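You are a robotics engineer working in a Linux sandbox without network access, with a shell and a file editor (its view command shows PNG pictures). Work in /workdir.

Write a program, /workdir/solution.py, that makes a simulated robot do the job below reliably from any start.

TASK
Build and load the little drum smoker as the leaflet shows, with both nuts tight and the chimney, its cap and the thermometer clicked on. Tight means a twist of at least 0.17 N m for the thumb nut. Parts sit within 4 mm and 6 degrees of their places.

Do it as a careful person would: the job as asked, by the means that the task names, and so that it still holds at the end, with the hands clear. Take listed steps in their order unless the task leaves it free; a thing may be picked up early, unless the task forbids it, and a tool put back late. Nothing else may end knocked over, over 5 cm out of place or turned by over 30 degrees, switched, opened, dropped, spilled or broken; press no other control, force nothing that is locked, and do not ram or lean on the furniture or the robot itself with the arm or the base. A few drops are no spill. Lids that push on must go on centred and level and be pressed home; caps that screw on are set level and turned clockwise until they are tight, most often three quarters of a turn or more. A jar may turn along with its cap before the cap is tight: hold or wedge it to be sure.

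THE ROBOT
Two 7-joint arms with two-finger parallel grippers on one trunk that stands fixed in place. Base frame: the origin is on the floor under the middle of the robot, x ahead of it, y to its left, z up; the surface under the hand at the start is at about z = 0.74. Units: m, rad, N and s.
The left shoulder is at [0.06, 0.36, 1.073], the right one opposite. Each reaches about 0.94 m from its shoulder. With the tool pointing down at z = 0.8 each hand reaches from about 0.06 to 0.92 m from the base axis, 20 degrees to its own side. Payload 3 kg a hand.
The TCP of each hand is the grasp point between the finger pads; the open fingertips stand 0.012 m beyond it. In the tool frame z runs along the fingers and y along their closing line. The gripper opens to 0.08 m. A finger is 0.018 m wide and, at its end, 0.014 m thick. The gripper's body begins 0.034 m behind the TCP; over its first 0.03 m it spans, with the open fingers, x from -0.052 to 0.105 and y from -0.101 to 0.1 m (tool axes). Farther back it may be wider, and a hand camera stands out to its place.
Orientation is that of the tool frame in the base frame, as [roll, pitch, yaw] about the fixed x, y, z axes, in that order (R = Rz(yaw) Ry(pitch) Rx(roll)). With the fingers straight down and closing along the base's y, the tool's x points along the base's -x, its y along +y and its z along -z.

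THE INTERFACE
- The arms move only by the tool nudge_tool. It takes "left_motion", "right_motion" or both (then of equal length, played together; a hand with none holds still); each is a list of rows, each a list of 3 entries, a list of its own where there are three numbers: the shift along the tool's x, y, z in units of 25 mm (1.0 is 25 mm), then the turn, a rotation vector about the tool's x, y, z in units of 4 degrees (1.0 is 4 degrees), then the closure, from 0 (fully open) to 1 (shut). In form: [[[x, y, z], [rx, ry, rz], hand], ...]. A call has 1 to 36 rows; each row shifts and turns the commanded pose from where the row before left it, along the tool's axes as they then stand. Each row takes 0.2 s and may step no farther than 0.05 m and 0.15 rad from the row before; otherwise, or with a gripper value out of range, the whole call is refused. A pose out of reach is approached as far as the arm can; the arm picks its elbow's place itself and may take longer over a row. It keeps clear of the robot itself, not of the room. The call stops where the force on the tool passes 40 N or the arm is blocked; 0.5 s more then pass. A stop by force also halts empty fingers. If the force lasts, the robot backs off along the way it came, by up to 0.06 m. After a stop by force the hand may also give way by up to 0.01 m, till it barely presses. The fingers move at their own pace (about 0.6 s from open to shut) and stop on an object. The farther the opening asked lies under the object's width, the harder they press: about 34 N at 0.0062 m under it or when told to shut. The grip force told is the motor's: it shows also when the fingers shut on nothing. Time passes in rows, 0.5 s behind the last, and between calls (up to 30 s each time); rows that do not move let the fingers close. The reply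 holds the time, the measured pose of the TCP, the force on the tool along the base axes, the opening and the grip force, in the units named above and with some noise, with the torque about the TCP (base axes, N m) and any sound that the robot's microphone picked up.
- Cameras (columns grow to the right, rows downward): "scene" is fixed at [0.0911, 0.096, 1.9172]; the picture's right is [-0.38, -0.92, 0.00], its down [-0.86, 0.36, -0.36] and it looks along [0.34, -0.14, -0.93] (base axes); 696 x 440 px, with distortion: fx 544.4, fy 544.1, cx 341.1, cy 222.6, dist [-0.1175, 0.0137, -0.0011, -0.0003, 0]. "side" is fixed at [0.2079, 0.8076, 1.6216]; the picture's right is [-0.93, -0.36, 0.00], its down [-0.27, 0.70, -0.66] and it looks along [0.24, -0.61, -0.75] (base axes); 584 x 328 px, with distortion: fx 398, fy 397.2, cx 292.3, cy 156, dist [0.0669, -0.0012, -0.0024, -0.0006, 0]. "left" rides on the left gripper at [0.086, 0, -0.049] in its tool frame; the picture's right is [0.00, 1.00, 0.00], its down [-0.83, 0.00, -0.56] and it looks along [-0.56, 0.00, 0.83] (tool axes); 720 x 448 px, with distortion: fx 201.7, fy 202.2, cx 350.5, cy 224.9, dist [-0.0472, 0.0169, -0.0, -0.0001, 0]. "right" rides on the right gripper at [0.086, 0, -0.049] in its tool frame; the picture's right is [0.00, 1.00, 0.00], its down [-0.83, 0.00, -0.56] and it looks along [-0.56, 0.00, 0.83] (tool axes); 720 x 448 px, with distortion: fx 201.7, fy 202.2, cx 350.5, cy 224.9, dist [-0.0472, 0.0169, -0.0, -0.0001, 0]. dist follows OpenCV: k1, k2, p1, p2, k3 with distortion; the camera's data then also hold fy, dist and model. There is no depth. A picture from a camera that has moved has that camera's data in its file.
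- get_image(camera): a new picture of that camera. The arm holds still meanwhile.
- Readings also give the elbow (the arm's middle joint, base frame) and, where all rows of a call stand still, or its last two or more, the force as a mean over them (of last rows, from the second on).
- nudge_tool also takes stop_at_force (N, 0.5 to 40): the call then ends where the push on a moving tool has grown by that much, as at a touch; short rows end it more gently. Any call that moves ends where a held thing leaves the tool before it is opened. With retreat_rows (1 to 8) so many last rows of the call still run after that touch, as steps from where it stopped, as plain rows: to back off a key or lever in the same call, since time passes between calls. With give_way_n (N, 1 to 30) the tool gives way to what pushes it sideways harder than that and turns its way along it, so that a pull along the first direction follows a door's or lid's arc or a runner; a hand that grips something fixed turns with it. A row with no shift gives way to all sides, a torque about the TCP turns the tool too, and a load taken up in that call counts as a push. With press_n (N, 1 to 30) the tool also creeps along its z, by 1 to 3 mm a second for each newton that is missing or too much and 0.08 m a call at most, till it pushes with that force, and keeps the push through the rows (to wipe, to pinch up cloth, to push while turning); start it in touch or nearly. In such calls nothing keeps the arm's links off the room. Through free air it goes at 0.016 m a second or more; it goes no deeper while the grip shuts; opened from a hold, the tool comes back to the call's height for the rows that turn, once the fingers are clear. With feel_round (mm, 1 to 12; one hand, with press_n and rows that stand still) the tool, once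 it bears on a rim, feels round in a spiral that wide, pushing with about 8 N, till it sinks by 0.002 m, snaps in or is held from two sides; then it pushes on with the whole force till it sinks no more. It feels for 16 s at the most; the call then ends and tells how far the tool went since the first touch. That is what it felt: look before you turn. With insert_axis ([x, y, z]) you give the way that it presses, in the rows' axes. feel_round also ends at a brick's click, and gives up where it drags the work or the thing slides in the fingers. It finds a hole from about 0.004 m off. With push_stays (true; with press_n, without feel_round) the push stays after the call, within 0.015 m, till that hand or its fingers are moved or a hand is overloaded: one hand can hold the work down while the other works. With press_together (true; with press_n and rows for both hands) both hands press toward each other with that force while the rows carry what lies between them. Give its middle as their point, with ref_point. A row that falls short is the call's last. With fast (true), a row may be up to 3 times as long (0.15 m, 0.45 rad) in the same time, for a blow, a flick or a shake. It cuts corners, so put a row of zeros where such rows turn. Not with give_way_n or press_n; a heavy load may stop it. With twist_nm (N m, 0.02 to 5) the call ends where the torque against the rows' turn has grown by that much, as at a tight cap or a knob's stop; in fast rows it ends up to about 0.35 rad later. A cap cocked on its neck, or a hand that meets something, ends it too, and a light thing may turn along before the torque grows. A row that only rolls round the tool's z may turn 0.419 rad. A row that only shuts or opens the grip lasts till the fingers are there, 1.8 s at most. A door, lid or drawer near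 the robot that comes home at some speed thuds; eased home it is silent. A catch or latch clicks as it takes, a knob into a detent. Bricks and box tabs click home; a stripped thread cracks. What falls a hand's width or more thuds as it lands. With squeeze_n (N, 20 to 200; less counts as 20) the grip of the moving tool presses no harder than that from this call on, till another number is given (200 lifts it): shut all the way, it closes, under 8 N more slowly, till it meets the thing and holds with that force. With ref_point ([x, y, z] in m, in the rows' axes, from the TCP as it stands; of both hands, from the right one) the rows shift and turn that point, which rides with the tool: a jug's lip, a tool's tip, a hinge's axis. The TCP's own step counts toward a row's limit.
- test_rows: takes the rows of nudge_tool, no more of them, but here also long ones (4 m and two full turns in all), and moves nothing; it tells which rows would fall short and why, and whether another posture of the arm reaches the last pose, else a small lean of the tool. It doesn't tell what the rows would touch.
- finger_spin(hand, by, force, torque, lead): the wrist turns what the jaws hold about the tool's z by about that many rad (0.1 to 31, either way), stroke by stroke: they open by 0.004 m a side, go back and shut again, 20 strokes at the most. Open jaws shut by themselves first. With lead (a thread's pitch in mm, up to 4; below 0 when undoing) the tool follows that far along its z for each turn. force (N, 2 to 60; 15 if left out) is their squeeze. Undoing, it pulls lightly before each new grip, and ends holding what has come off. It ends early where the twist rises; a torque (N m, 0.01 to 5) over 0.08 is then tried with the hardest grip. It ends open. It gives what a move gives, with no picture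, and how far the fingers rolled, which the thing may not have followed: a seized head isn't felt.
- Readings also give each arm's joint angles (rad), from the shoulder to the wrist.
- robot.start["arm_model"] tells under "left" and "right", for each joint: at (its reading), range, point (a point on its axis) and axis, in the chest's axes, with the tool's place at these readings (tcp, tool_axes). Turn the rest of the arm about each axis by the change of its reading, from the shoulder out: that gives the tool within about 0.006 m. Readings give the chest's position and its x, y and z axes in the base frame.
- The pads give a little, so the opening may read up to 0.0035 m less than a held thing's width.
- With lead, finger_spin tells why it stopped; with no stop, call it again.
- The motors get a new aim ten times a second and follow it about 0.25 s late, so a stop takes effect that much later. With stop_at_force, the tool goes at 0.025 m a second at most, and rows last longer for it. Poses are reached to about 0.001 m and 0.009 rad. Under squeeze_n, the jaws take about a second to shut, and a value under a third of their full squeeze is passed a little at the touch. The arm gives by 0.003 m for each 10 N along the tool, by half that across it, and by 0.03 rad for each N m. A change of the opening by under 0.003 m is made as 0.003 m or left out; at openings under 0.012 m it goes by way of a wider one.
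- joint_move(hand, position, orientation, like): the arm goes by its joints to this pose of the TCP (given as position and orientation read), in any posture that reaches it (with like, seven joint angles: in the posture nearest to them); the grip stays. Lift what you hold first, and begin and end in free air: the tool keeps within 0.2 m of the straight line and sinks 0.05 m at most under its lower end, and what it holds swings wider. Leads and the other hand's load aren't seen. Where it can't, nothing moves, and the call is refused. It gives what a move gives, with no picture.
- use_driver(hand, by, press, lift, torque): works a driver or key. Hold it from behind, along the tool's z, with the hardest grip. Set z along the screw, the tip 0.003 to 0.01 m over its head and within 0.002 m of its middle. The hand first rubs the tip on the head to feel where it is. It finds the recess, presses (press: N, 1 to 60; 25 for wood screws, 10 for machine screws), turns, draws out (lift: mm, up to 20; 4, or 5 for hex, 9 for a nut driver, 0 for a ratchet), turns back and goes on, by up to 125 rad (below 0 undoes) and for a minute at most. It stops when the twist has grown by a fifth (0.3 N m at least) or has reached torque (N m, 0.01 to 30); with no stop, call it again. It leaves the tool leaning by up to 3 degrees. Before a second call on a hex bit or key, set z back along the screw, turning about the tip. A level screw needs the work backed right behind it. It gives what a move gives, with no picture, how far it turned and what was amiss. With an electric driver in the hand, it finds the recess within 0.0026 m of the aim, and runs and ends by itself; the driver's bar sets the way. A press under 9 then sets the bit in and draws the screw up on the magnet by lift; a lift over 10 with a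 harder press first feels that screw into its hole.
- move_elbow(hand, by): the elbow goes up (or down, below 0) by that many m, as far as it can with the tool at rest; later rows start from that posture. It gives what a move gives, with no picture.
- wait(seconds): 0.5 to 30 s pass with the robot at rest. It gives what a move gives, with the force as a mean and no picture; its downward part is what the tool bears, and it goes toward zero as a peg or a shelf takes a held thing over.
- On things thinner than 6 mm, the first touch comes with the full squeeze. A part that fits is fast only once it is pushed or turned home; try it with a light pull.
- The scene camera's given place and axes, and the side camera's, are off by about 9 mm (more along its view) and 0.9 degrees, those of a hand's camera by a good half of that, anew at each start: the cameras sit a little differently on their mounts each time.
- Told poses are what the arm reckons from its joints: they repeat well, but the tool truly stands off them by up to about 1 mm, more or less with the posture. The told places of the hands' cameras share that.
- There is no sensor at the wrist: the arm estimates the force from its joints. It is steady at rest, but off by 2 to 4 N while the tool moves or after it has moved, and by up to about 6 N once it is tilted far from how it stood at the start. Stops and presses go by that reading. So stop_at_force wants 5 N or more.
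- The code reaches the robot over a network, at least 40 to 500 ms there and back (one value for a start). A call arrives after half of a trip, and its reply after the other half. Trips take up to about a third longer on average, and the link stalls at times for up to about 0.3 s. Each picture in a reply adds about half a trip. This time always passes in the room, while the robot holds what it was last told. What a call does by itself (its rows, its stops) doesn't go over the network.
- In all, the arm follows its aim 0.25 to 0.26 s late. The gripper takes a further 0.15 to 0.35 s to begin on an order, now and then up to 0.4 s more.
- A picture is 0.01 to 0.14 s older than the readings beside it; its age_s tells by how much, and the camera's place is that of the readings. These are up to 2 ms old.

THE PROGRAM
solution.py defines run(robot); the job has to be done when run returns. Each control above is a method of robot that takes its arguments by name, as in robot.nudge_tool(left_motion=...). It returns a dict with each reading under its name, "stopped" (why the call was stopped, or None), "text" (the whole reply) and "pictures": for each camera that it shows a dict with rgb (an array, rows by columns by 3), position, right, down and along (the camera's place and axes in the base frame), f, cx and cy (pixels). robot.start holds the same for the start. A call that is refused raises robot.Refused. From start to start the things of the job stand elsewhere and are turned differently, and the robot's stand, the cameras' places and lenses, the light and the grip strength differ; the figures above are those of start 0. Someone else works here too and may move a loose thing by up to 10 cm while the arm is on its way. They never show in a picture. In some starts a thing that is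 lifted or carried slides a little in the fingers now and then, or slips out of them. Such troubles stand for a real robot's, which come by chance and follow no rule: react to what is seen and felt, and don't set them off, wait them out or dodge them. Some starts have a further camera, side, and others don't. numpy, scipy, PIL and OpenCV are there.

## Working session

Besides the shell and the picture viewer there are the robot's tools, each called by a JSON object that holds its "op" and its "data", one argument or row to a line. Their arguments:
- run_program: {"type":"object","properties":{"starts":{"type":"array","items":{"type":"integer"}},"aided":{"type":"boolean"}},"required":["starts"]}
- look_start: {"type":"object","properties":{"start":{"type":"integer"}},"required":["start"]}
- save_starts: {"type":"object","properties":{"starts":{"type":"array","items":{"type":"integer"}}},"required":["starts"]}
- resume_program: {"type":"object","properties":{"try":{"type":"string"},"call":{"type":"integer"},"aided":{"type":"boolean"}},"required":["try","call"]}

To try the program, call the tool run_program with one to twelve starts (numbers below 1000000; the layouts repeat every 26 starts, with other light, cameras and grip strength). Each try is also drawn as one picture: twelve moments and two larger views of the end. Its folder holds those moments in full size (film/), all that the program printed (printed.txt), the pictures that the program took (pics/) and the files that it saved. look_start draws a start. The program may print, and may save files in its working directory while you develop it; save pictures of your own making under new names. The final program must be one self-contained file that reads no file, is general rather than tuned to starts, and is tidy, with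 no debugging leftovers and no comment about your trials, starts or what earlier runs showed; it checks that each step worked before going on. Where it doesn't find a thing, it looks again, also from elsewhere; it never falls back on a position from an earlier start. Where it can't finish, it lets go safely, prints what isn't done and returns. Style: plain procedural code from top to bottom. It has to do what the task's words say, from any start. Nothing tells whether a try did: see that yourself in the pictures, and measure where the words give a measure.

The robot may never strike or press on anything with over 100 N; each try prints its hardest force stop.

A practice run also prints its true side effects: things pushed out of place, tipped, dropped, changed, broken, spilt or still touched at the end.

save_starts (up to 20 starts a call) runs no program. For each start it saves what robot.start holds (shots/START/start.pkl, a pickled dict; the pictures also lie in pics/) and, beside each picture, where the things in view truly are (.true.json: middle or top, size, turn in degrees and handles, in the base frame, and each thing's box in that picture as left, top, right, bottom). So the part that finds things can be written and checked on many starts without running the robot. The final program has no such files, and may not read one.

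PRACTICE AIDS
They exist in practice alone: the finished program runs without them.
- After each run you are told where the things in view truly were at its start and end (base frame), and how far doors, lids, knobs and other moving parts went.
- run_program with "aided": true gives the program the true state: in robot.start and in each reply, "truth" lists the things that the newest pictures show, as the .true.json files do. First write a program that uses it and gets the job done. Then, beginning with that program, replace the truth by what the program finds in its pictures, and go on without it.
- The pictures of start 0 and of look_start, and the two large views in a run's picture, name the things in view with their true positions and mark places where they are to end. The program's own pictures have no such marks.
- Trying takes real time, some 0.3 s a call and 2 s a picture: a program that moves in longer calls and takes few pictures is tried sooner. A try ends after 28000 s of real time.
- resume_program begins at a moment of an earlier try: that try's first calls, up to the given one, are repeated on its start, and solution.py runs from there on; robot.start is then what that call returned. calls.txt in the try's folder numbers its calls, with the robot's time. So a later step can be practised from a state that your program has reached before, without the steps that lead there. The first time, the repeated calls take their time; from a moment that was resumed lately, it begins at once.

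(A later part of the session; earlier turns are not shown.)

View /workdir/v/scenes0.png

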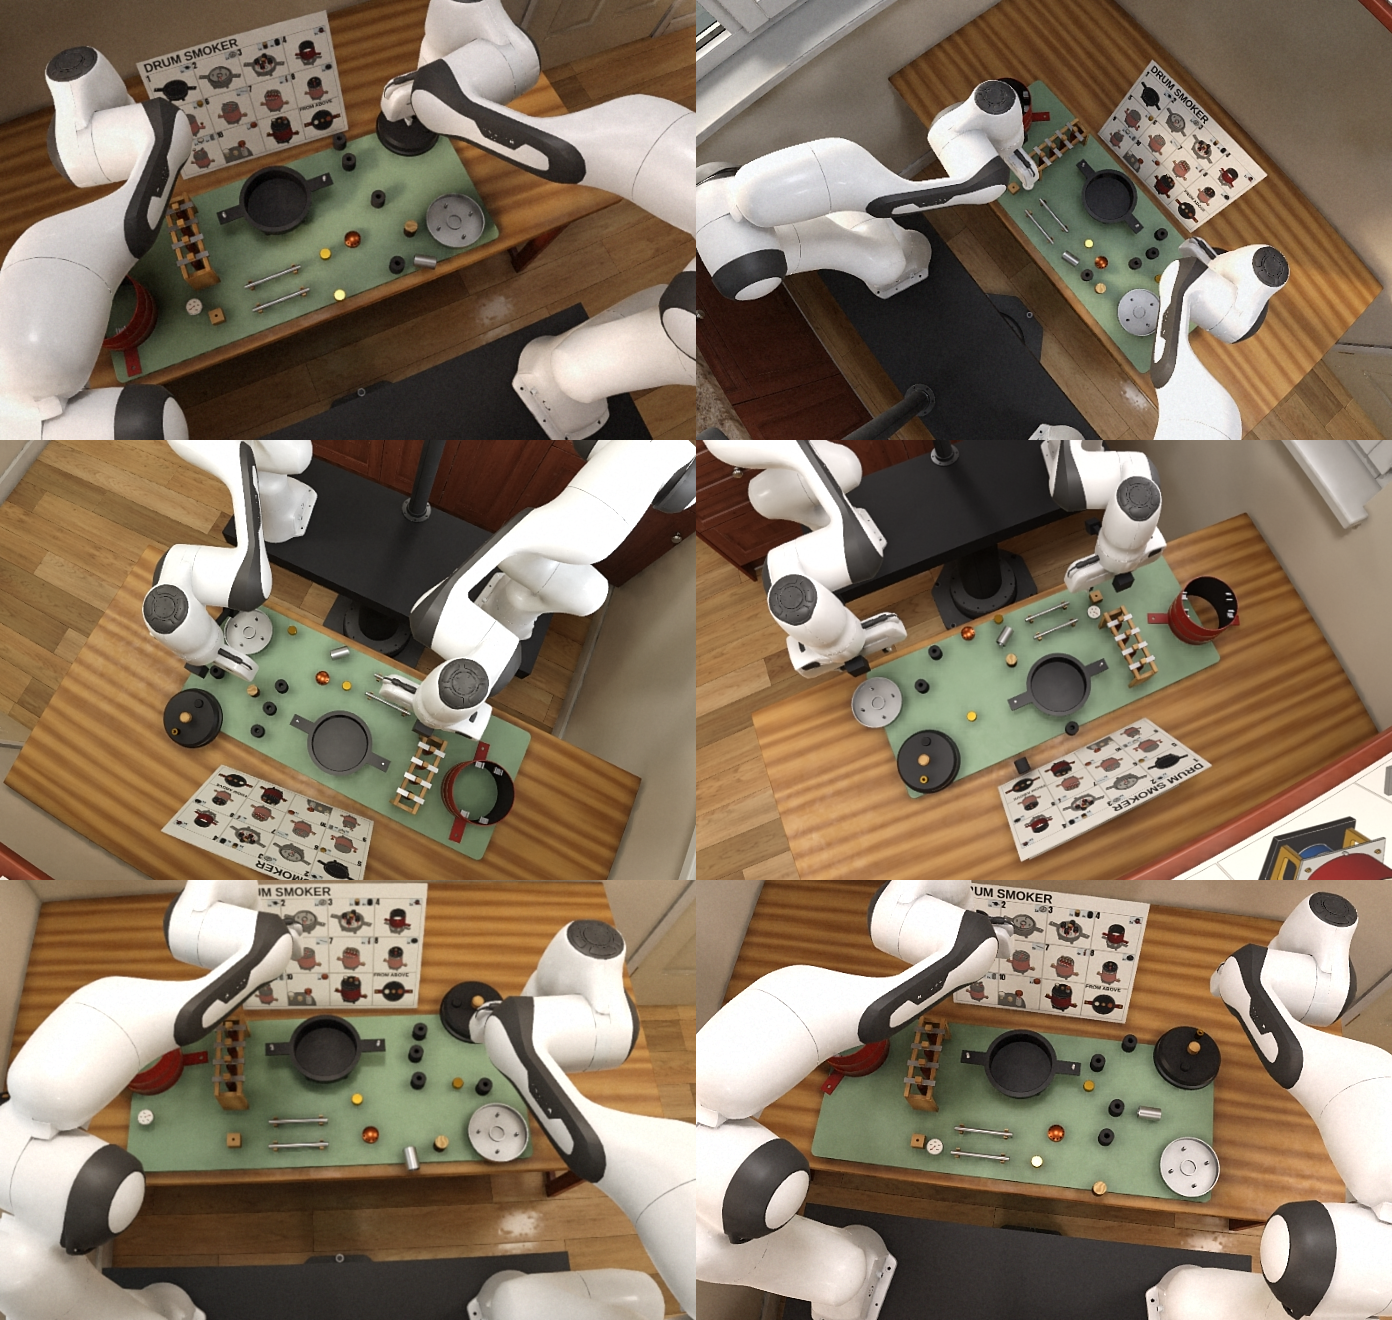

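View /workdir/v/scenes6.png

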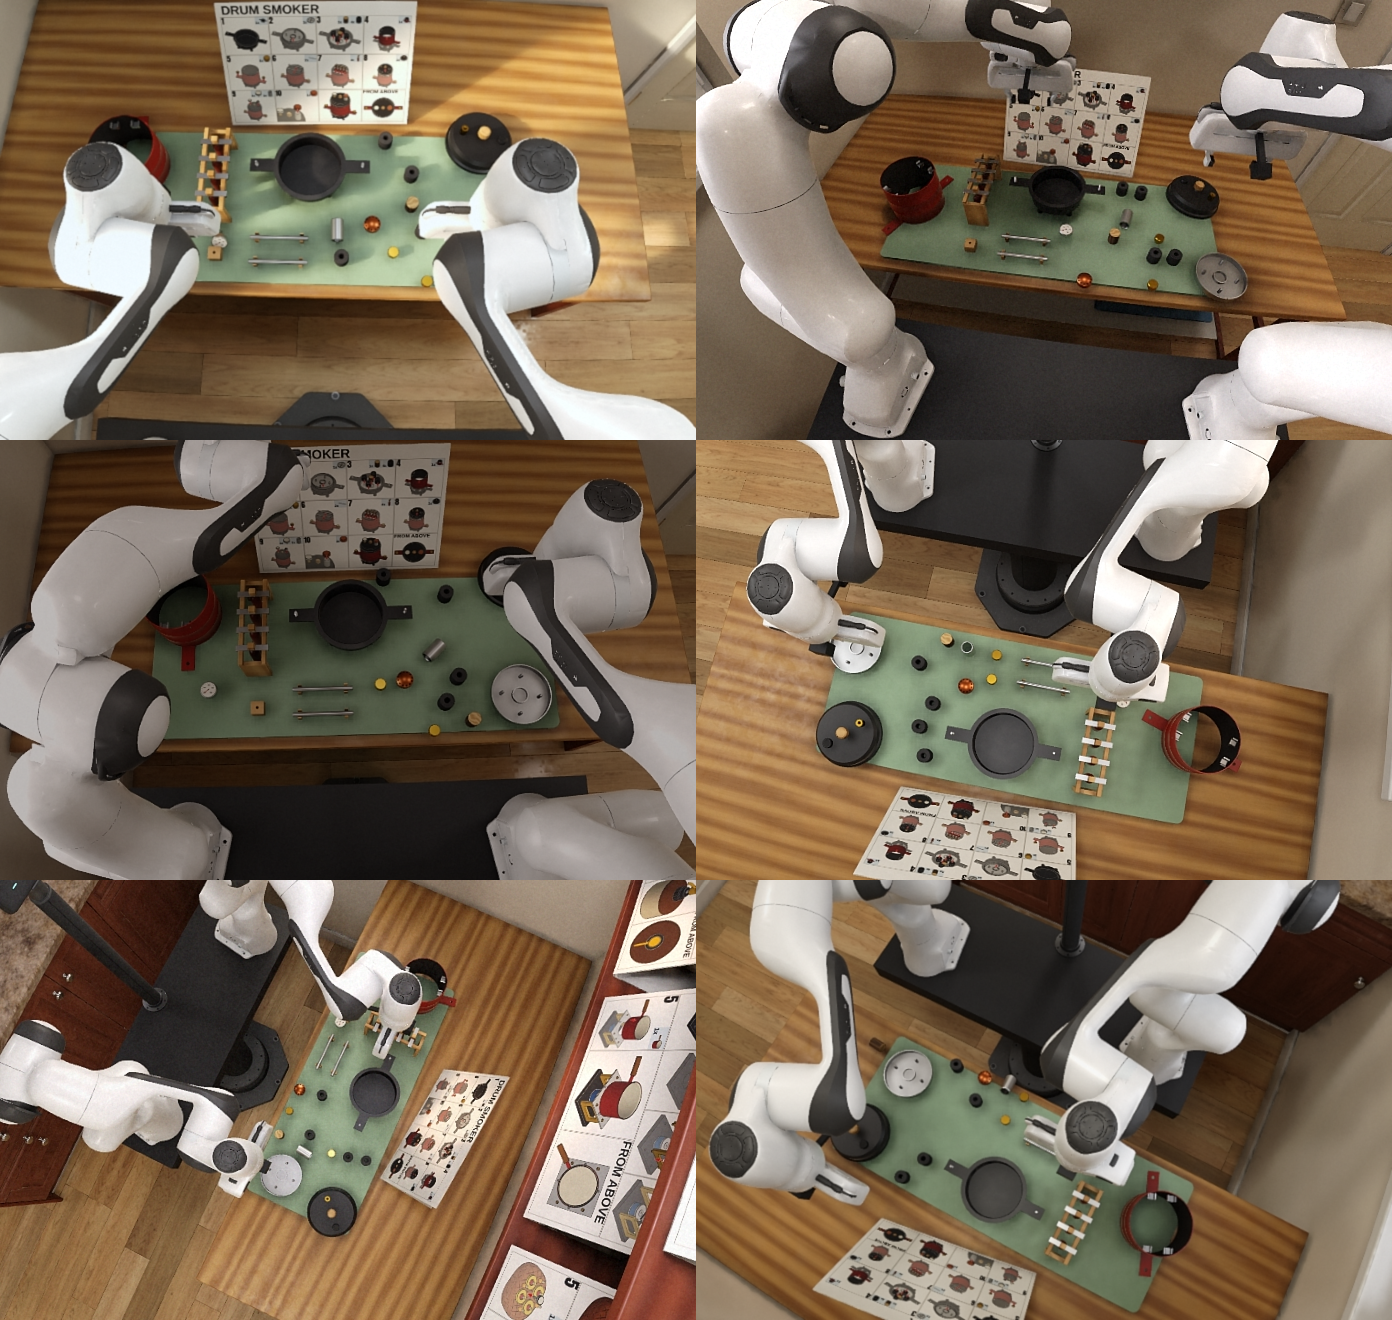

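```bash
cd /workdir; python3 -c "
import json,glob
for s in range(26):
    T={}
    for f in glob.glob(f'shots/{s}/pics/*.true.json'):
        for t in json.load(open(f))['things']:
            T[(t['name'],tuple(t.get('centre',t.get('top',[]))))]=t
    print('--',s)
    out=[]
    for k in sorted(T):
        t=T[k]
        if t['name'] in('sausage hanger','hanging rod') and any(o.startswith(t['name'][:7]) for o in out): continue
        out.append('%s %s y%d t%d'%(t['name'][:14],','.join(str(int(round(x*1000))) for x in k[1]),t['yaw'],t['tilt']))
    print('; '.join(out))
" | cut -c1-700
```

```text
-- 0
briquette 390,-141,769 y-10 t0; briquette 551,-165,769 y-143 t0; briquette 665,-139,769 y-124 t0; briquette 725,-139,769 y-84 t0; charcoal baske 438,-307,762 y93 t0; hanging rod 411,120,767 y-90 t9; hickory chunk 456,-203,771 y-74 t0; sausage hanger 537,260,817 y0 t0; smoker drum 505,456,812 y-4 t0; smoker lid 707,-313,785 y-146 t0; thumb nut 373,0,763 y140 t0; thumb nut 472,-5,763 y-90 t0
-- 1
briquette 427,-26,769 y30 t0; briquette 557,-90,769 y-17 t0; briquette 616,-100,769 y-90 t0; briquette 674,-75,769 y12 t0; charcoal baske 477,-204,762 y172 t0; hanging rod 411,170,767 y-90 t9; hickory chunk 431,-79,771 y92 t0; sausage hanger 537,310,817 y0 t0; smoker drum 558,505,812 y-36 t0; smoker lid 721,-264,785 y-20 t0; thumb nut 491,40,763 y-50 t0; thumb nut 582,-168,763 y-23 t0
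-- 2
briquette 500,-100,769 y-90 t0; briquette 543,-274,769 y-129 t0; briquette 566,-100,769 y-90 t0; briquette 632,-100,769 y-90 t0; charcoal baske 405,-255,762 y-90 t0; hanging rod 361,170,767 y-90 t9; hickory chunk 545,-160,771 y-11 t0; sausage hanger 487,310,817 y0 t0; smoker drum 527,458,812 y6 t0; smoker lid 683,-274,783 y169 t7; thumb nut 350,-148,763 y119 t0; thumb nut 422,53,763 y135 t0
-- 3
briquette 450,-249,769 y-14 t0; briquette 521,-313,769 y-100 t0; briquette 776,-5,769 y88 t0; briquette 809,-156,756 y91 t90; charcoal baske 513,-436,762 y3 t0; hanging rod 461,70,767 y-90 t9; hickory chunk 552,-74,771 y23 t0; sausage hanger 587,210,817 y0 t0; smoker drum 641,439,812 y-114 t0; smoker lid 705,-367,785 y158 t0; thumb nut 430,-60,763 y19 t0; thumb nut 645,-224,763 y157 t0
-- 4
briquette 530,-347,769 y90 t0; briquette 550,-200,769 y-90 t0; briquette 616,-200,769 y-90 t0; briquette 672,-214,769 y-64 t0; charcoal baske 423,-366,762 y-7 t0; hanging rod 411,70,767 y-90 t9; hickory chunk 401,-236,771 y43 t0; sausage hanger 537,210,817 y0 t0; smoker drum 620,412,812 y-83 t0; smoker lid 724,-348,785 y80 t0; thumb nut 511,-61,763 y88 t0; thumb nut 541,-289,763 y6 t0
-- 5
briquette 384,-150,769 y-90 t0; briquette 454,-168,769 y73 t0; briquette 557,-117,769 y-147 t0; briquette 615,-187,769 y-87 t0; charcoal baske 339,-339,762 y19 t0; hanging rod 311,120,767 y-90 t9; hickory chunk 268,-144,771 y13 t0; sausage hanger 437,260,817 y0 t0; smoker drum 538,448,812 y156 t0; smoker lid 602,-328,784 y160 t8; thumb nut 312,-5,763 y-90 t0; thumb nut 499,-102,763 y-88 t0
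-- 6
briquette 523,-19,769 y-15 t0; briquette 589,-198,769 y166 t0; briquette 722,-174,769 y-97 t0; briquette 805,-115,769 y-42 t0; charcoal baske 508,-389,762 y13 t0; hanging rod 511,120,767 y-90 t9; hickory chunk 648,-174,771 y156 t0; sausage hanger 637,260,817 y0 t0; smoker drum 735,465,812 y4 t0; smoker lid 812,-338,782 y-100 t7; thumb nut 475,-205,763 y84 t0; thumb nut 538,-132,763 y6 t0
-- 7
briquette 405,-214,769 y-153 t0; briquette 407,-266,769 y-93 t0; briquette 620,-189,769 y-71 t0; briquette 629,-134,769 y-91 t0; charcoal baske 368,-383,762 y-102 t0; hanging rod 361,120,767 y-90 t9; hickory chunk 451,-110,771 y160 t0; sausage hanger 487,260,817 y0 t0; smoker drum 506,454,812 y-28 t0; smoker lid 636,-349,783 y48 t8; thumb nut 322,-206,763 y-65 t0; thumb nut 463,-232,763 y46 t0
-- 8
briquette 329,-194,769 y93 t0; briquette 384,-225,769 y-22 t0; briquette 578,-212,769 y62 t0; briquette 624,-73,769 y178 t0; charcoal baske 341,-360,762 y-7 t0; hanging rod 311,70,767 y-90 t9; hickory chunk 288,-249,771 y-87 t0; sausage hanger 437,210,817 y0 t0; smoker drum 551,375,812 y-179 t0; smoker lid 622,-374,783 y34 t8; thumb nut 268,-165,763 y2 t0; thumb nut 372,-55,763 y-90 t0
-- 9
briquette 517,-185,769 y156 t0; briquette 606,-131,769 y-139 t0; briquette 666,-150,769 y-90 t0; briquette 730,-123,769 y99 t0; charcoal baske 507,-351,762 y-105 t0; hanging rod 461,120,767 y-90 t9; hickory chunk 449,-130,771 y-67 t0; sausage hanger 587,260,817 y0 t0; smoker drum 576,497,812 y-109 t0; smoker lid 717,-316,785 y-48 t0; thumb nut 462,-5,763 y-90 t0; thumb nut 522,-5,763 y-90 t0
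-- 10
briquette 515,-67,769 y68 t0; briquette 534,-200,769 y-90 t0; briquette 675,-214,769 y-43 t0; briquette 732,-200,769 y-90 t0; charcoal baske 505,-355,762 y-90 t0; hanging rod 461,70,767 y-90 t9; hickory chunk 445,-240,771 y-175 t0; sausage hanger 587,210,817 y0 t0; smoker drum 663,393,812 y-171 t0; smoker lid 701,-393,785 y-49 t0; thumb nut 440,-157,763 y0 t0; thumb nut 622,-225,763 y-109 t0
-- 11
briquette 326,-97,769 y-12 t0; briquette 386,-4,769 y-176 t0; briquette 583,-45,769 y-168 t0; briquette 650,-73,769 y-31 t0; charcoal baske 405,-205,762 y-90 t0; hanging rod 361,220,767 y-90 t9; hickory chunk 372,-333,754 y-4 t90; sausage hanger 487,360,817 y0 t0; smoker drum 460,537,812 y-160 t0; smoker lid 603,-238,785 y61 t0; thumb nut 319,104,763 y-1 t0; thumb nut 396,90,763 y169 t0
-- 12
briquette 594,-94,769 y-2 t0; briquette 612,-22,769 y-123 t0; briquette 690,-23,769 y1 t0; briquette 694,-110,769 y-100 t0; charcoal baske 540,-240,762 y88 t0; hanging rod 461,220,767 y-90 t9; hickory chunk 524,-50,771 y179 t0; sausage hanger 587,360,817 y0 t0; smoker drum 605,560,812 y-5 t0; smoker lid 720,-233,785 y-10 t0; thumb nut 475,-1,763 y-177 t0; thumb nut 489,-111,763 y59 t0
-- 13
briquette 381,-345,769 y100 t0; briquette 513,-160,769 y1 t0; briquette 616,-150,769 y-90 t0; briquette 666,-129,769 y65 t0; charcoal baske 488,-327,762 y-173 t0; hanging rod 411,120,767 y-90 t9; hickory chunk 435,-116,771 y-173 t0; sausage hanger 537,260,817 y0 t0; smoker drum 578,480,812 y-39 t0; smoker lid 685,-289,785 y-25 t0; thumb nut 412,-5,763 y-90 t0; thumb nut 457,-39,763 y-132 t0
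-- 14
briquette 501,-119,769 y-105 t0; briquette 608,-250,769 y-72 t0; briquette 716,-200,769 y-90 t0; briquette 773,-173,769 y125 t0; charcoal baske 535,-396,762 y7 t0; hanging rod 511,70,767 y-90 t9; hickory chunk 545,-241,771 y-165 t0; sausage hanger 637,210,817 y0 t0; smoker drum 617,445,812 y133 t0; smoker lid 750,-333,785 y12 t0; thumb nut 512,-55,763 y-90 t0; thumb nut 572,-55,763 y-90 t0
-- 15
briquette 498,-216,769 y-158 t0; briquette 571,-280,769 y161 t0; briquette 716,-250,769 y-90 t0; briquette 782,-250,769 y-90 t0; charcoal baske 533,-445,762 y97 t0; hanging rod 511,20,767 y-90 t9; hickory chunk 650,-304,771 y-6 t0; sausage hanger 637,160,817 y0 t0; smoker drum 591,362,812 y-44 t0; smoker lid 795,-408,785 y-111 t0; thumb nut 480,-125,763 y180 t0; thumb nut 559,-224,763 y9 t0
-- 16
briquette 483,41,769 y133 t0; briquette 631,-110,769 y-86 t0; briquette 716,-100,769 y-90 t0; briquette 794,-68,769 y144 t0; charcoal baske 527,-273,762 y-164 t0; hanging rod 511,170,767 y-90 t9; hickory chunk 473,-122,771 y59 t0; sausage hanger 637,310,817 y0 t0; smoker drum 705,528,812 y99 t0; smoker lid 795,-250,785 y97 t0; thumb nut 578,-143,763 y-80 t0; thumb nut 668,-59,763 y-160 t0
-- 17
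briquette 449,-77,769 y-28 t0; briquette 498,-265,769 y9 t0; briquette 516,-100,769 y-90 t0; briquette 589,-140,769 y70 t0; charcoal baske 397,-261,762 y3 t0; hanging rod 311,170,767 y-90 t9; hickory chunk 277,-78,771 y55 t0; sausage hanger 437,310,817 y0 t0; smoker drum 473,538,812 y-174 t0; smoker lid 623,-275,783 y176 t7; thumb nut 275,34,763 y10 t0; thumb nut 331,-2,763 y93 t0
-- 18
briquette 563,-197,769 y145 t0; briquette 650,-150,769 y-90 t0; briquette 780,-119,769 y136 t0; briquette 798,-182,769 y132 t0; charcoal baske 529,-339,762 y47 t0; hanging rod 511,120,767 y-90 t9; hickory chunk 633,-204,771 y102 t0; sausage hanger 637,260,817 y0 t0; smoker drum 693,495,812 y-82 t0; smoker lid 804,-337,783 y112 t7; thumb nut 506,-32,763 y-171 t0; thumb nut 694,-138,763 y83 t0
-- 19
briquette 369,-151,769 y12 t0; briquette 518,-214,769 y108 t0; briquette 661,-210,769 y163 t0; briquette 721,-164,769 y-106 t0; charcoal baske 427,-361,762 y6 t0; hanging rod 411,70,767 y-90 t9; hickory chunk 415,-168,771 y-91 t0; sausage hanger 537,210,817 y0 t0; smoker drum 541,417,812 y-35 t0; smoker lid 657,-388,785 y-134 t0; thumb nut 380,-80,763 y-89 t0; thumb nut 490,-49,763 y129 t0
-- 20
briquette 502,-200,769 y158 t0; briquette 540,-141,769 y-98 t0; briquette 661,-121,769 y26 t0; briquette 690,-200,769 y24 t0; charcoal baske 442,-344,762 y-160 t0; hanging rod 411,120,767 y-90 t9; hickory chunk 594,-191,771 y8 t0; sausage hanger 537,260,817 y0 t0; smoker drum 534,487,812 y-87 t0; smoker lid 673,-347,784 y34 t6; thumb nut 419,-201,763 y36 t0; thumb nut 442,-43,763 y-138 t0
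-- 21
briquette 407,-196,769 y-16 t0; briquette 461,-175,769 y-76 t0; briquette 522,-179,769 y-65 t0; briquette 626,33,769 y-5 t0; charcoal baske 350,-362,762 y-76 t0; hanging rod 311,120,767 y-90 t9; hickory chunk 294,-182,771 y-17 t0; sausage hanger 437,260,817 y0 t0; smoker drum 475,482,812 y101 t0; smoker lid 569,-328,785 y-34 t0; thumb nut 298,-128,763 y-115 t0; thumb nut 339,-199,763 y178 t0
-- 22
briquette 434,-250,769 y-90 t0; briquette 500,-250,769 y-90 t0; briquette 566,-250,769 y-90 t0; briquette 654,-243,769 y-75 t0; charcoal baske 389,-400,762 y37 t0; hanging rod 361,20,767 y-90 t9; hickory chunk 363,-219,771 y10 t0; sausage hanger 487,160,817 y0 t0; smoker drum 558,396,812 y-90 t0; smoker lid 600,-419,785 y-111 t0; thumb nut 362,-105,763 y-90 t0; thumb nut 456,-97,763 y-25 t0
-- 23
briquette 452,-105,769 y-157 t0; briquette 458,-31,769 y10 t0; briquette 562,-16,769 y111 t0; briquette 649,-21,769 y39 t0; charcoal baske 361,-271,762 y21 t0; hanging rod 361,220,767 y-90 t9; hickory chunk 428,54,771 y100 t0; sausage hanger 487,360,817 y0 t0; smoker drum 454,583,812 y37 t0; smoker lid 599,-244,785 y-126 t0; thumb nut 324,92,763 y105 t0; thumb nut 380,92,763 y-74 t0
-- 24
briquette 509,-135,769 y-108 t0; briquette 641,-223,769 y9 t0; briquette 720,-183,769 y-9 t0; briquette 785,-223,769 y-111 t0; charcoal baske 555,-355,762 y-90 t0; hanging rod 511,70,767 y-90 t9; hickory chunk 481,-191,771 y-69 t0; sausage hanger 637,210,817 y0 t0; smoker drum 657,469,811 y-170 t9; smoker lid 732,-350,785 y-90 t0; thumb nut 498,-78,763 y76 t0; thumb nut 564,-157,763 y154 t0
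-- 25
briquette 432,-357,769 y-47 t0; briquette 522,-237,769 y-46 t0; briquette 613,-231,769 y13 t0; briquette 618,-288,769 y-163 t0; charcoal baske 475,-474,762 y-99 t0; hanging rod 411,20,767 y-90 t9; hickory chunk 388,-271,771 y148 t0; sausage hanger 537,160,817 y0 t0; smoker drum 508,363,812 y48 t0; smoker lid 666,-433,785 y-100 t0; thumb nut 412,-128,763 y-36 t0; thumb nut 484,-302,763 y75 t0
```

View /workdir/v/scenes12.png

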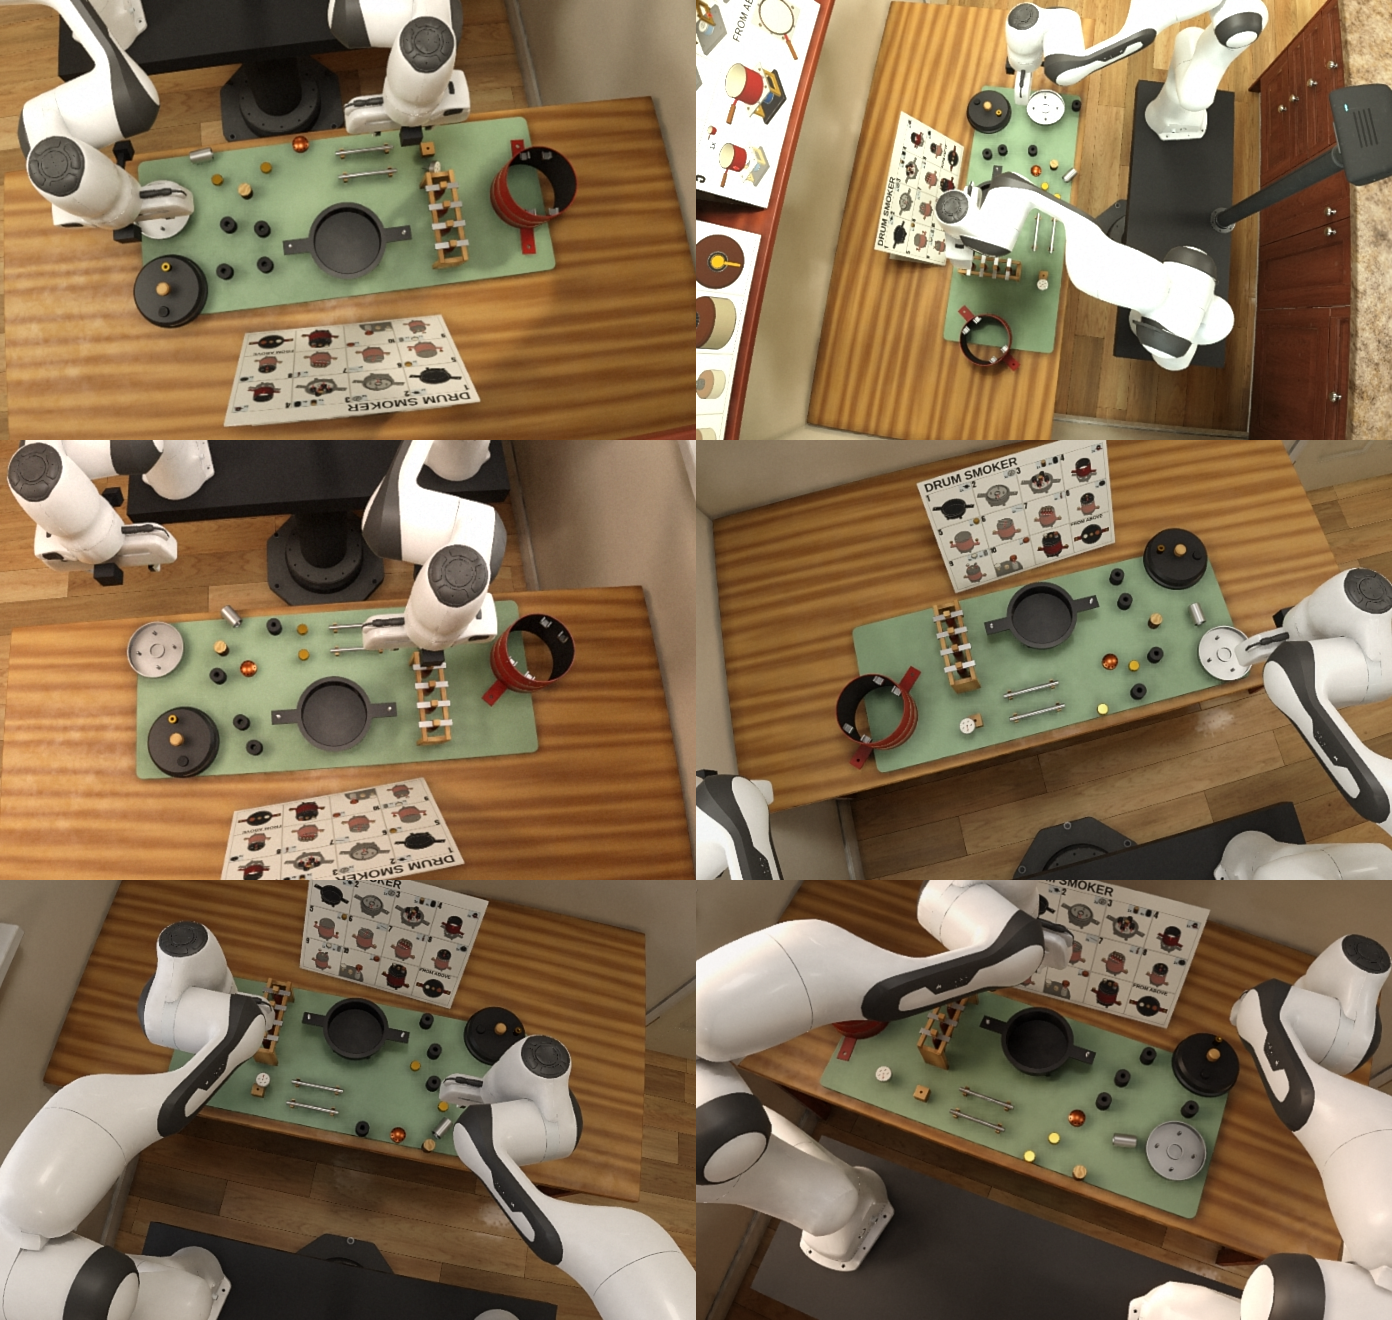

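View /workdir/v/scenes18.png

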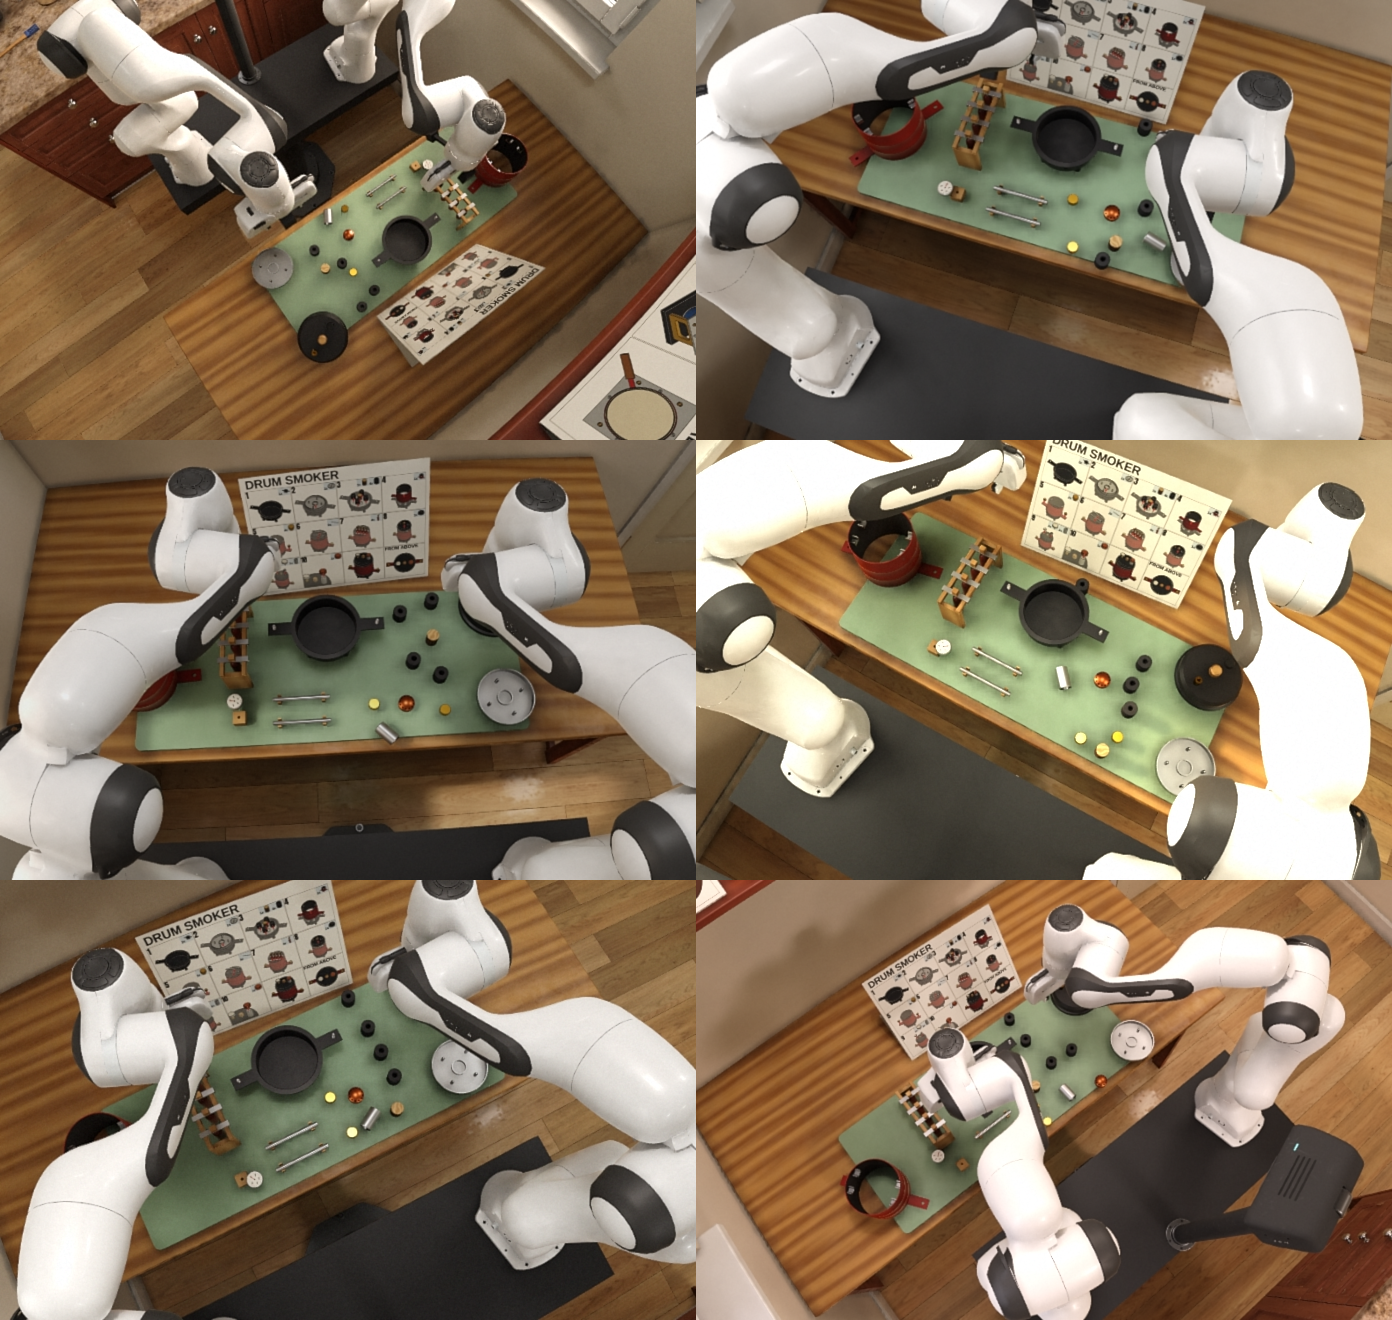

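```bash
cd /workdir; mkdir -p dev; cat > dev/geo.py <<'EOF'
import numpy as np, cv2, json, pickle
from PIL import Image
def load(p):
    c=json.load(open(p[:-4]+'.json'))
    for k in('position','right','down','along','dist'): c[k]=np.array(c[k],float)
    c['rgb']=np.array(Image.open(p).convert('RGB')); return c
def Rm(c):
    u,_,vt=np.linalg.svd(np.array([c['right'],c['down'],c['along']])); return u@vt
def K(c): return np.array([[c['f'],0,c['cx']],[0,c['fy'],c['cy']],[0,0,1]])
def proj(c,P):
    P=np.asarray(P,float); q=(P-c['position'])@Rm(c).T
    x,y=q[...,0]/q[...,2],q[...,1]/q[...,2]; k1,k2,p1,p2,k3=c['dist']; r=x*x+y*y
    s=1+k1*r+k2*r*r+k3*r**3
    return np.stack([c['f']*(x*s+2*p1*x*y+p2*(r+2*x*x))+c['cx'],c['fy']*(y*s+p1*(r+2*y*y)+2*p2*x*y)+c['cy']],-1)
def ray(c,uv):
    uv=np.asarray(uv,float); n=cv2.undistortPointsIter(uv.reshape(-1,1,2),K(c),c['dist'],None,None,(3,50,1e-9)).reshape(-1,2)
    d=np.c_[n,np.ones(len(n))]@Rm(c); d/=np.linalg.norm(d,axis=1)[:,None]; return d.reshape(uv.shape[:-1]+(3,))
def onz(c,uv,z):
    d=ray(c,uv); return c['position']+d*((z-c['position'][2])/d[...,2])[...,None]
def tri(obs):
    A=np.zeros((3,3));b=np.zeros(3)
    for c,uv in obs:
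        d=ray(c,uv);M=np.eye(3)-np.outer(d,d);A+=M;b+=M@c['position']
    P=np.linalg.solve(A,b); return P,[np.round(proj(c,P)-uv,1) for c,uv in obs]
EOF
cd dev; python3 -c "
from geo import *
np.set_printoptions(precision=3,suppress=True)
S,L,R=[load(f'../shots/0/pics/000_{n}.png') for n in('scene','left','right')]
print(tri([(S,(326,10)),(L,(58,381)),(R,(383,371))]))
print(tri([(S,(136,63)),(L,(335,382)),(R,(583,373))]))
print(tri([(S,(343,132)),(L,(145,216)),(R,(378,235))]))
print(tri([(L,(342,212)),(R,(529,238))]))
print('stud',tri([(S,(224,214)),(L,(288,149))]),tri([(S,(326,178)),(L,(128,148))]))
print(onz(S,[(194,306),(217,315),(352,239),(425,262),(274,198)],0.775))
"
```

```text
(array([ 0.903, -0.188,  1.005]), [array([-7.6, -2.6]), array([-5.9, -8.9]), array([-2.9,  2.3])])
(array([0.92 , 0.226, 1.006]), [array([-4.3, -0.3]), array([-5.3, -7.2]), array([3. , 3.8])])
(array([ 0.748, -0.176,  0.766]), [array([-2.3, -8.7]), array([ -0.8, -11.1]), array([0.9, 0.6])])
(array([0.779, 0.24 , 0.741]), [array([ 0.1, -1. ]), array([-0.2,  0.8])])
stud (array([0.628, 0.159, 0.784]), [array([ 0.5, -3.2]), array([ 2., -4.])]) (array([ 0.614, -0.083,  0.81 ]), [array([-0.6, -4.4]), array([ 0.5, -6.6])])
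[[ 0.447  0.29   0.775]
 [ 0.409  0.25   0.775]
 [ 0.458 -0.083  0.775]
 [ 0.347 -0.21   0.775]
 [ 0.618  0.044  0.775]]
```

```bash
cd /workdir; cat > dev/lib0.py <<'EOF'
import numpy as np, cv2, time
from scipy.spatial.transform import Rotation as Rot
np.set_printoptions(precision=4,suppress=True,linewidth=160)
S={}
def note(r):
    S['r']=r; return r
def pose(h):
    r=S['r']; return np.array(r[h+'_position']),Rot.from_euler('xyz',r[h+'_orientation']).as_matrix()
def down(yaw=0,pitch=0,roll=0):
    return Rot.from_euler('z',yaw,degrees=True).as_matrix()@Rot.from_euler('y',-pitch,degrees=True).as_matrix()@Rot.from_euler('x',roll,degrees=True).as_matrix()@np.diag([-1.,1,-1])
def rows_to(p,R,q,Q,g,step=0.04,turn=0.13):
    w=Rot.from_matrix(R.T@Q).as_rotvec()
    n=max(1,int(np.ceil(max(np.linalg.norm(q-p)/step,np.linalg.norm(w)/turn))))
    out=[]
    for i in range(n):
        Ri=R@Rot.from_rotvec(w*i/n).as_matrix()
        out.append([(Ri.T@(q-p)/n/0.025).tolist(),(np.degrees(w)/n/4).tolist(),g])
    return out
G={'left':0,'right':0}
def go(h,q,Q=None,g=None,step=0.04,**kw):
    p,R=pose(h)
    if Q is None: Q=R
    if g is not None: G[h]=g
    rows=rows_to(p,R,np.array(q,float),Q,G[h],step)
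    for i in range(0,len(rows),36):
        r=note(S['robot'].nudge_tool(**{h+'_motion':rows[i:i+36]},**kw))
        if r['stopped']: print('STOP',r['stopped']); break
    p,R=pose(h)
    print(h,'t=%.1f'%r['clock'],p,'err',(p-q)*1000,np.degrees(Rot.from_matrix(R.T@Q).as_rotvec()).round(2),'F',r[h+'_wrist_force'],'gap',r[h+'_finger_gap'],list(r.get('pictures',{})))
    return r
CAM=np.array([0.086,0,-0.049]); AL=np.array([-0.562,0,0.827])
def snap(h):
    r=S['robot'].get_image(camera=h); return r['pictures'][h]
def look(h,target,dist,Q):
    c=np.array(target)-Q@AL*dist
    go(h,c-Q@CAM,Q); return snap(h)
EOF
cat dev/lib0.py > solution.py; cat >> solution.py <<'EOF'
def run(robot):
    S['robot']=robot; note(robot.start)
    r=go('right',[0.45,-0.5,1.1],down())
    print(r['text']); print(r.keys())
    r=robot.get_image(camera='left'); print(r['text']); print(r.keys())
    go('left',[0.62,0.15,1.05],down())
    for row,(x,z) in enumerate([(0.878,0.945),(0.838,0.868),(0.795,0.792)]):
        ys=[0.172,0.075,-0.025,-0.122]
        if row%2: ys=ys[::-1]
        for y in ys:
            look('left',[x,y,z],0.135 if row<2 else 0.15,down(0,27 if row<2 else 5))
    go('left',[0.62,0.0,1.0],down())
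    go('left',[0.45,0.6,1.1],down())
    robot.get_image(camera='scene')
EOF
```

```text
(no output)
```

{"op": "run_program", "data": {
  "starts": [0]
}}

```text
start 0: the program ran to its end; ended at 39 s after 30 calls; force stops 0; side effects: none; picture: runs/004_start0/film.png
truly, at the start (base frame, m): charcoal basket middle [0.438, -0.307, 0.762], turned 93.0 degrees; briquette middle [0.725, -0.139, 0.769], turned -84.0 degrees; briquette middle [0.665, -0.139, 0.769], turned -124.0 degrees; briquette middle [0.551, -0.165, 0.769], turned -143.0 degrees; briquette middle [0.39, -0.141, 0.769], turned -10.0 degrees; hickory chunk middle [0.456, -0.203, 0.771], turned -74.0 degrees; smoker drum middle [0.505, 0.456, 0.812], turned -4.0 degrees; hanging rod middle [0.411, 0.12, 0.767], turned -90.0 degrees; hanging rod middle [0.466, 0.12, 0.767], turned -90.0 degrees; sausage hanger middle [0.537, 0.26, 0.817], turned 0.0 degrees; sausage hanger middle [0.577, 0.26, 0.817], turned 0.0 degrees; sausage hanger middle [0.617, 0.26, 0.817], turned 0.0 degrees; sausage hanger middle [0.657, 0.26, 0.817], turned 0.0 degrees; smoker lid middle [0.707, -0.313, 0.785], turned -146.0 degrees; thumb nut middle [0.373, 0.0, 0.763], turned 140.0 degrees; thumb nut middle [0.472, -0.005, 0.763], turned -90.0 degrees
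truly, at the end (base frame, m): charcoal basket middle [0.438, -0.307, 0.762], turned 93.0 degrees; briquette middle [0.725, -0.139, 0.769], turned -84.0 degrees; briquette middle [0.665, -0.139, 0.769], turned -124.0 degrees; briquette middle [0.551, -0.165, 0.769], turned -143.0 degrees; briquette middle [0.39, -0.141, 0.769], turned -10.0 degrees; hickory chunk middle [0.456, -0.203, 0.771], turned -74.0 degrees; smoker drum middle [0.505, 0.456, 0.812], turned -4.0 degrees; hanging rod middle [0.411, 0.12, 0.767], turned -90.0 degrees; hanging rod middle [0.466, 0.12, 0.767], turned -90.0 degrees; sausage hanger middle [0.537, 0.26, 0.817], turned 0.0 degrees; sausage hanger middle [0.577, 0.26, 0.817], turned 0.0 degrees; sausage hanger middle [0.617, 0.26, 0.817], turned 0.0 degrees; sausage hanger middle [0.657, 0.26, 0.817], turned 0.0 degrees; smoker lid middle [0.707, -0.313, 0.785], turned -146.0 degrees; thumb nut middle [0.373, 0.0, 0.763], turned 140.0 degrees; thumb nut middle [0.472, -0.005, 0.763], turned -90.0 degrees
s: [-0.11, -0.442, -0.215, 2.44, -0.096, 1.138, -0.269]
right_elbow: [-0.0043, -0.3708, 1.3931]
right joints allow a turn about the tool's z of: [3.316, -4.189]
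chest position: [0.0001, 0.0002, 1.0731]
chest axes: [[1.0, -0.0001, -0.0001], [0.0001, 1.0, -0.0002], [0.0001, 0.0002, 1.0]]
dict_keys(['stopped', 'text', 'clock', 'left_position', 'left_orientation', 'left_wrist_force', 'left_torque', 'left_finger_gap', 'left_finger_force', 'left_joint angles', 'left_elbow', 'right_position', 'right_orientation', 'right_wrist_force', 'right_torque', 'right_finger_gap', 'right_finger_force', 'right_joint angles', 'right_elbow', "right joints allow a turn about the tool's z of", 'chest position', 'chest axes', 'pictures'])
taken
dict_keys(['stopped', 'text', 'taken', 'pictures'])
left t=4.2 [0.6199 0.1498 1.0503] err [-0.1 -0.2  0.3] [0.09 0.11 0.09] F [1.1, -0.3, -1.0] gap 0.08 []
left t=6.6 [0.8586 0.1714 1.0054] err [ 0.0143 -0.6    -0.016 ] [-0.25 -0.19  0.02] F [1.3, 0.0, 0.6] gap 0.08 []
left t=8.7 [0.8586 0.0757 1.0047] err [ 0.0143  0.7    -0.716 ] [ 0.19  0.04 -0.03] F [2.9, 2.1, 0.5] gap 0.08 []
left t=11.0 [ 0.8574 -0.0107  1.0052] err [-1.1857 14.3    -0.216 ] [ 0.05  0.04 -0.08] F [1.5, 2.3, -1.7] gap 0.08 []
left t=12.7 [ 0.8573 -0.0113  1.0053] err [ -1.2857 110.7     -0.116 ] [ 0.05  0.1  -0.08] F [1.7, 2.1, -1.2] gap 0.08 []
left t=14.3 [ 0.8498 -0.0285  0.9931] err [31.2143 93.5    64.684 ] [0.04 0.22 0.02] F [2.6, 2.3, -0.9] gap 0.08 []
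left t=16.4 [ 0.8179 -0.0262  0.9284] err [-0.6857 -1.2    -0.016 ] [-0.28  0.22  0.08] F [2.0, 0.2, 0.3] gap 0.08 []
left t=19.2 [0.819  0.0738 0.928 ] err [ 0.4143 -1.2    -0.416 ] [-0.08 -0.41  0.03] F [3.1, 1.1, -0.5] gap 0.08 []
left t=21.6 [0.8184 0.1727 0.9286] err [-0.1857  0.7     0.184 ] [ 0.23  0.1  -0.18] F [0.9, 2.0, 0.8] gap 0.08 []
left t=24.5 [0.7908 0.1719 0.8671] err [ 0.6475 -0.1     0.1874] [-0.04  0.1  -0.09] F [-0.1, -0.4, 0.5] gap 0.08 []
left t=26.6 [0.79   0.0756 0.8671] err [-0.1525  0.6     0.1874] [ 0.21 -0.02  0.09] F [1.0, 0.8, -0.3] gap 0.08 []
left t=29.4 [ 0.7889 -0.0238  0.8683] err [-1.2525  1.2     1.3874] [-0.37  0.1   0.09] F [1.3, 0.3, 0.9] gap 0.08 []
left t=31.2 [ 0.7878 -0.0241  0.8674] err [-2.3525 97.9     0.4874] [-0.37 -0.19  0.09] F [1.6, 0.7, 1.7] gap 0.08 []
left t=34.4 [0.6199 0.0001 1.0003] err [-0.1  0.1  0.3] [-0.09  0.29  0.09] F [1.6, 0.0, -0.2] gap 0.08 []
left t=38.5 [0.4523 0.6007 1.102 ] err [2.3 0.7 2. ] [-0.09 -0.23 -0.21] F [1.1, 0.0, -0.5] gap 0.08 []
```

```bash
cd /workdir; ls runs/004_start0 runs/004_start0/pics; head -30 runs/004_start0/printed.txt; cat > dev/mont.py <<'EOF'
import sys
from PIL import Image, ImageDraw
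# usage: mont.py out cols scale crop(l,t,r,b|-) rot files...
out,cols,sc,crop,rot=sys.argv[1],int(sys.argv[2]),float(sys.argv[3]),sys.argv[4],int(sys.argv[5])
ims=[]
for f in sys.argv[6:]:
    im=Image.open(f).convert('RGB')
    if crop!='-': im=im.crop(tuple(map(int,crop.split(','))))
    if rot: im=im.rotate(rot,expand=True)
    im=im.resize((int(im.width*sc),int(im.height*sc)),Image.LANCZOS)
    ImageDraw.Draw(im).text((3,3),f.split('/')[-1],fill=(255,255,0)); ims.append(im)
w=max(i.width for i in ims);h=max(i.height for i in ims)
W=Image.new('RGB',(w*cols,h*((len(ims)+cols-1)//cols)))
for i,im in enumerate(ims): W.paste(im,((i%cols)*w,(i//cols)*h))
W.save(out)
EOF
python3 dev/mont.py v/a.png 2 1 - 180 $(ls runs/004_start0/pics/*left.png | sed -n '3,5p;8,10p')
```

```text
runs/004_start0:
calls.txt
film
film.png
pics
printed.txt
solution.py

runs/004_start0/pics:
000_left.json
000_left.png
000_right.json
000_right.png
000_scene.json
000_scene.png
000_side.json
000_side.png
002_left.json
002_left.png
006_left.json
006_left.png
008_left.json
008_left.png
010_left.json
010_left.png
013_left.json
013_left.png
015_left.json
015_left.png
017_left.json
017_left.png
020_left.json
020_left.png
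022_left.json
022_left.png
025_left.json
025_left.png
027_left.json
027_left.png
029_left.json
029_left.png
032_left.json
032_left.png
036_scene.json
036_scene.png
right t=2.1 [ 0.4493 -0.4999  1.0994] err [-0.7  0.1 -0.6] [0.21 0.11 0.32] F [-1.2, -0.9, -1.0] gap 0.08 []
clock: 2.1
left_position: [0.6388, 0.2589, 1.082]
left_orientation: [3.141, 0.0, -3.142]
left_wrist_force: [0.7, 1.3, -0.5]
left_torque: [-0.17, 0.0, 0.04]
left_finger_gap: 0.08
left_finger_force: 0.1
left_joint angles: [0.106, 0.11, 0.07, 1.901, -0.009, 1.131, 0.18]
left_elbow: [0.175, 0.3421, 1.378]
right_position: [0.4493, -0.4999, 1.0994]
right_orientation: [3.138, 0.002, -3.136]
right_wrist_force: [-1.2, -0.9, -1.0]
right_torque: [0.13, -0.05, -0.02]
right_finger_gap: 0.08
right_finger_force: 0.1
right_joint angles: [-0.11, -0.442, -0.215, 2.44, -0.096, 1.138, -0.269]
right_elbow: [-0.0043, -0.3708, 1.3931]
right joints allow a turn about the tool's z of: [3.316, -4.189]
chest position: [0.0001, 0.0002, 1.0731]
chest axes: [[1.0, -0.0001, -0.0001], [0.0001, 1.0, -0.0002], [0.0001, 0.0002, 1.0]]
dict_keys(['stopped', 'text', 'clock', 'left_position', 'left_orientation', 'left_wrist_force', 'left_torque', 'left_finger_gap', 'left_finger_force', 'left_joint angles', 'left_elbow', 'right_position', 'right_orientation', 'right_wrist_force', 'right_torque', 'right_finger_gap', 'right_finger_force', 'right_joint angles', 'right_elbow', "right joints allow a turn about the tool's z of", 'chest position', 'chest axes', 'pictures'])
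taken
dict_keys(['stopped', 'text', 'taken', 'pictures'])
left t=4.2 [0.6199 0.1498 1.0503] err [-0.1 -0.2  0.3] [0.09 0.11 0.09] F [1.1, -0.3, -1.0] gap 0.08 []
left t=6.6 [0.8586 0.1714 1.0054] err [ 0.0143 -0.6    -0.016 ] [-0.25 -0.19  0.02] F [1.3, 0.0, 0.6] gap 0.08 []
left t=8.7 [0.8586 0.0757 1.0047] err [ 0.0143  0.7    -0.716 ] [ 0.19  0.04 -0.03] F [2.9, 2.1, 0.5] gap 0.08 []
left t=11.0 [ 0.8574 -0.0107  1.0052] err [-1.1857 14.3    -0.216 ] [ 0.05  0.04 -0.08] F [1.5, 2.3, -1.7] gap 0.08 []
left t=12.7 [ 0.8573 -0.0113  1.0053] err [ -1.2857 110.7     -0.116 ] [ 0.05  0.1  -0.08] F [1.7, 2.1, -1.2] gap 0.08 []
left t=14.3 [ 0.8498 -0.0285  0.9931] err [31.2143 93.5    64.684 ] [0.04 0.22 0.02] F [2.6, 2.3, -0.9] gap 0.08 []
```

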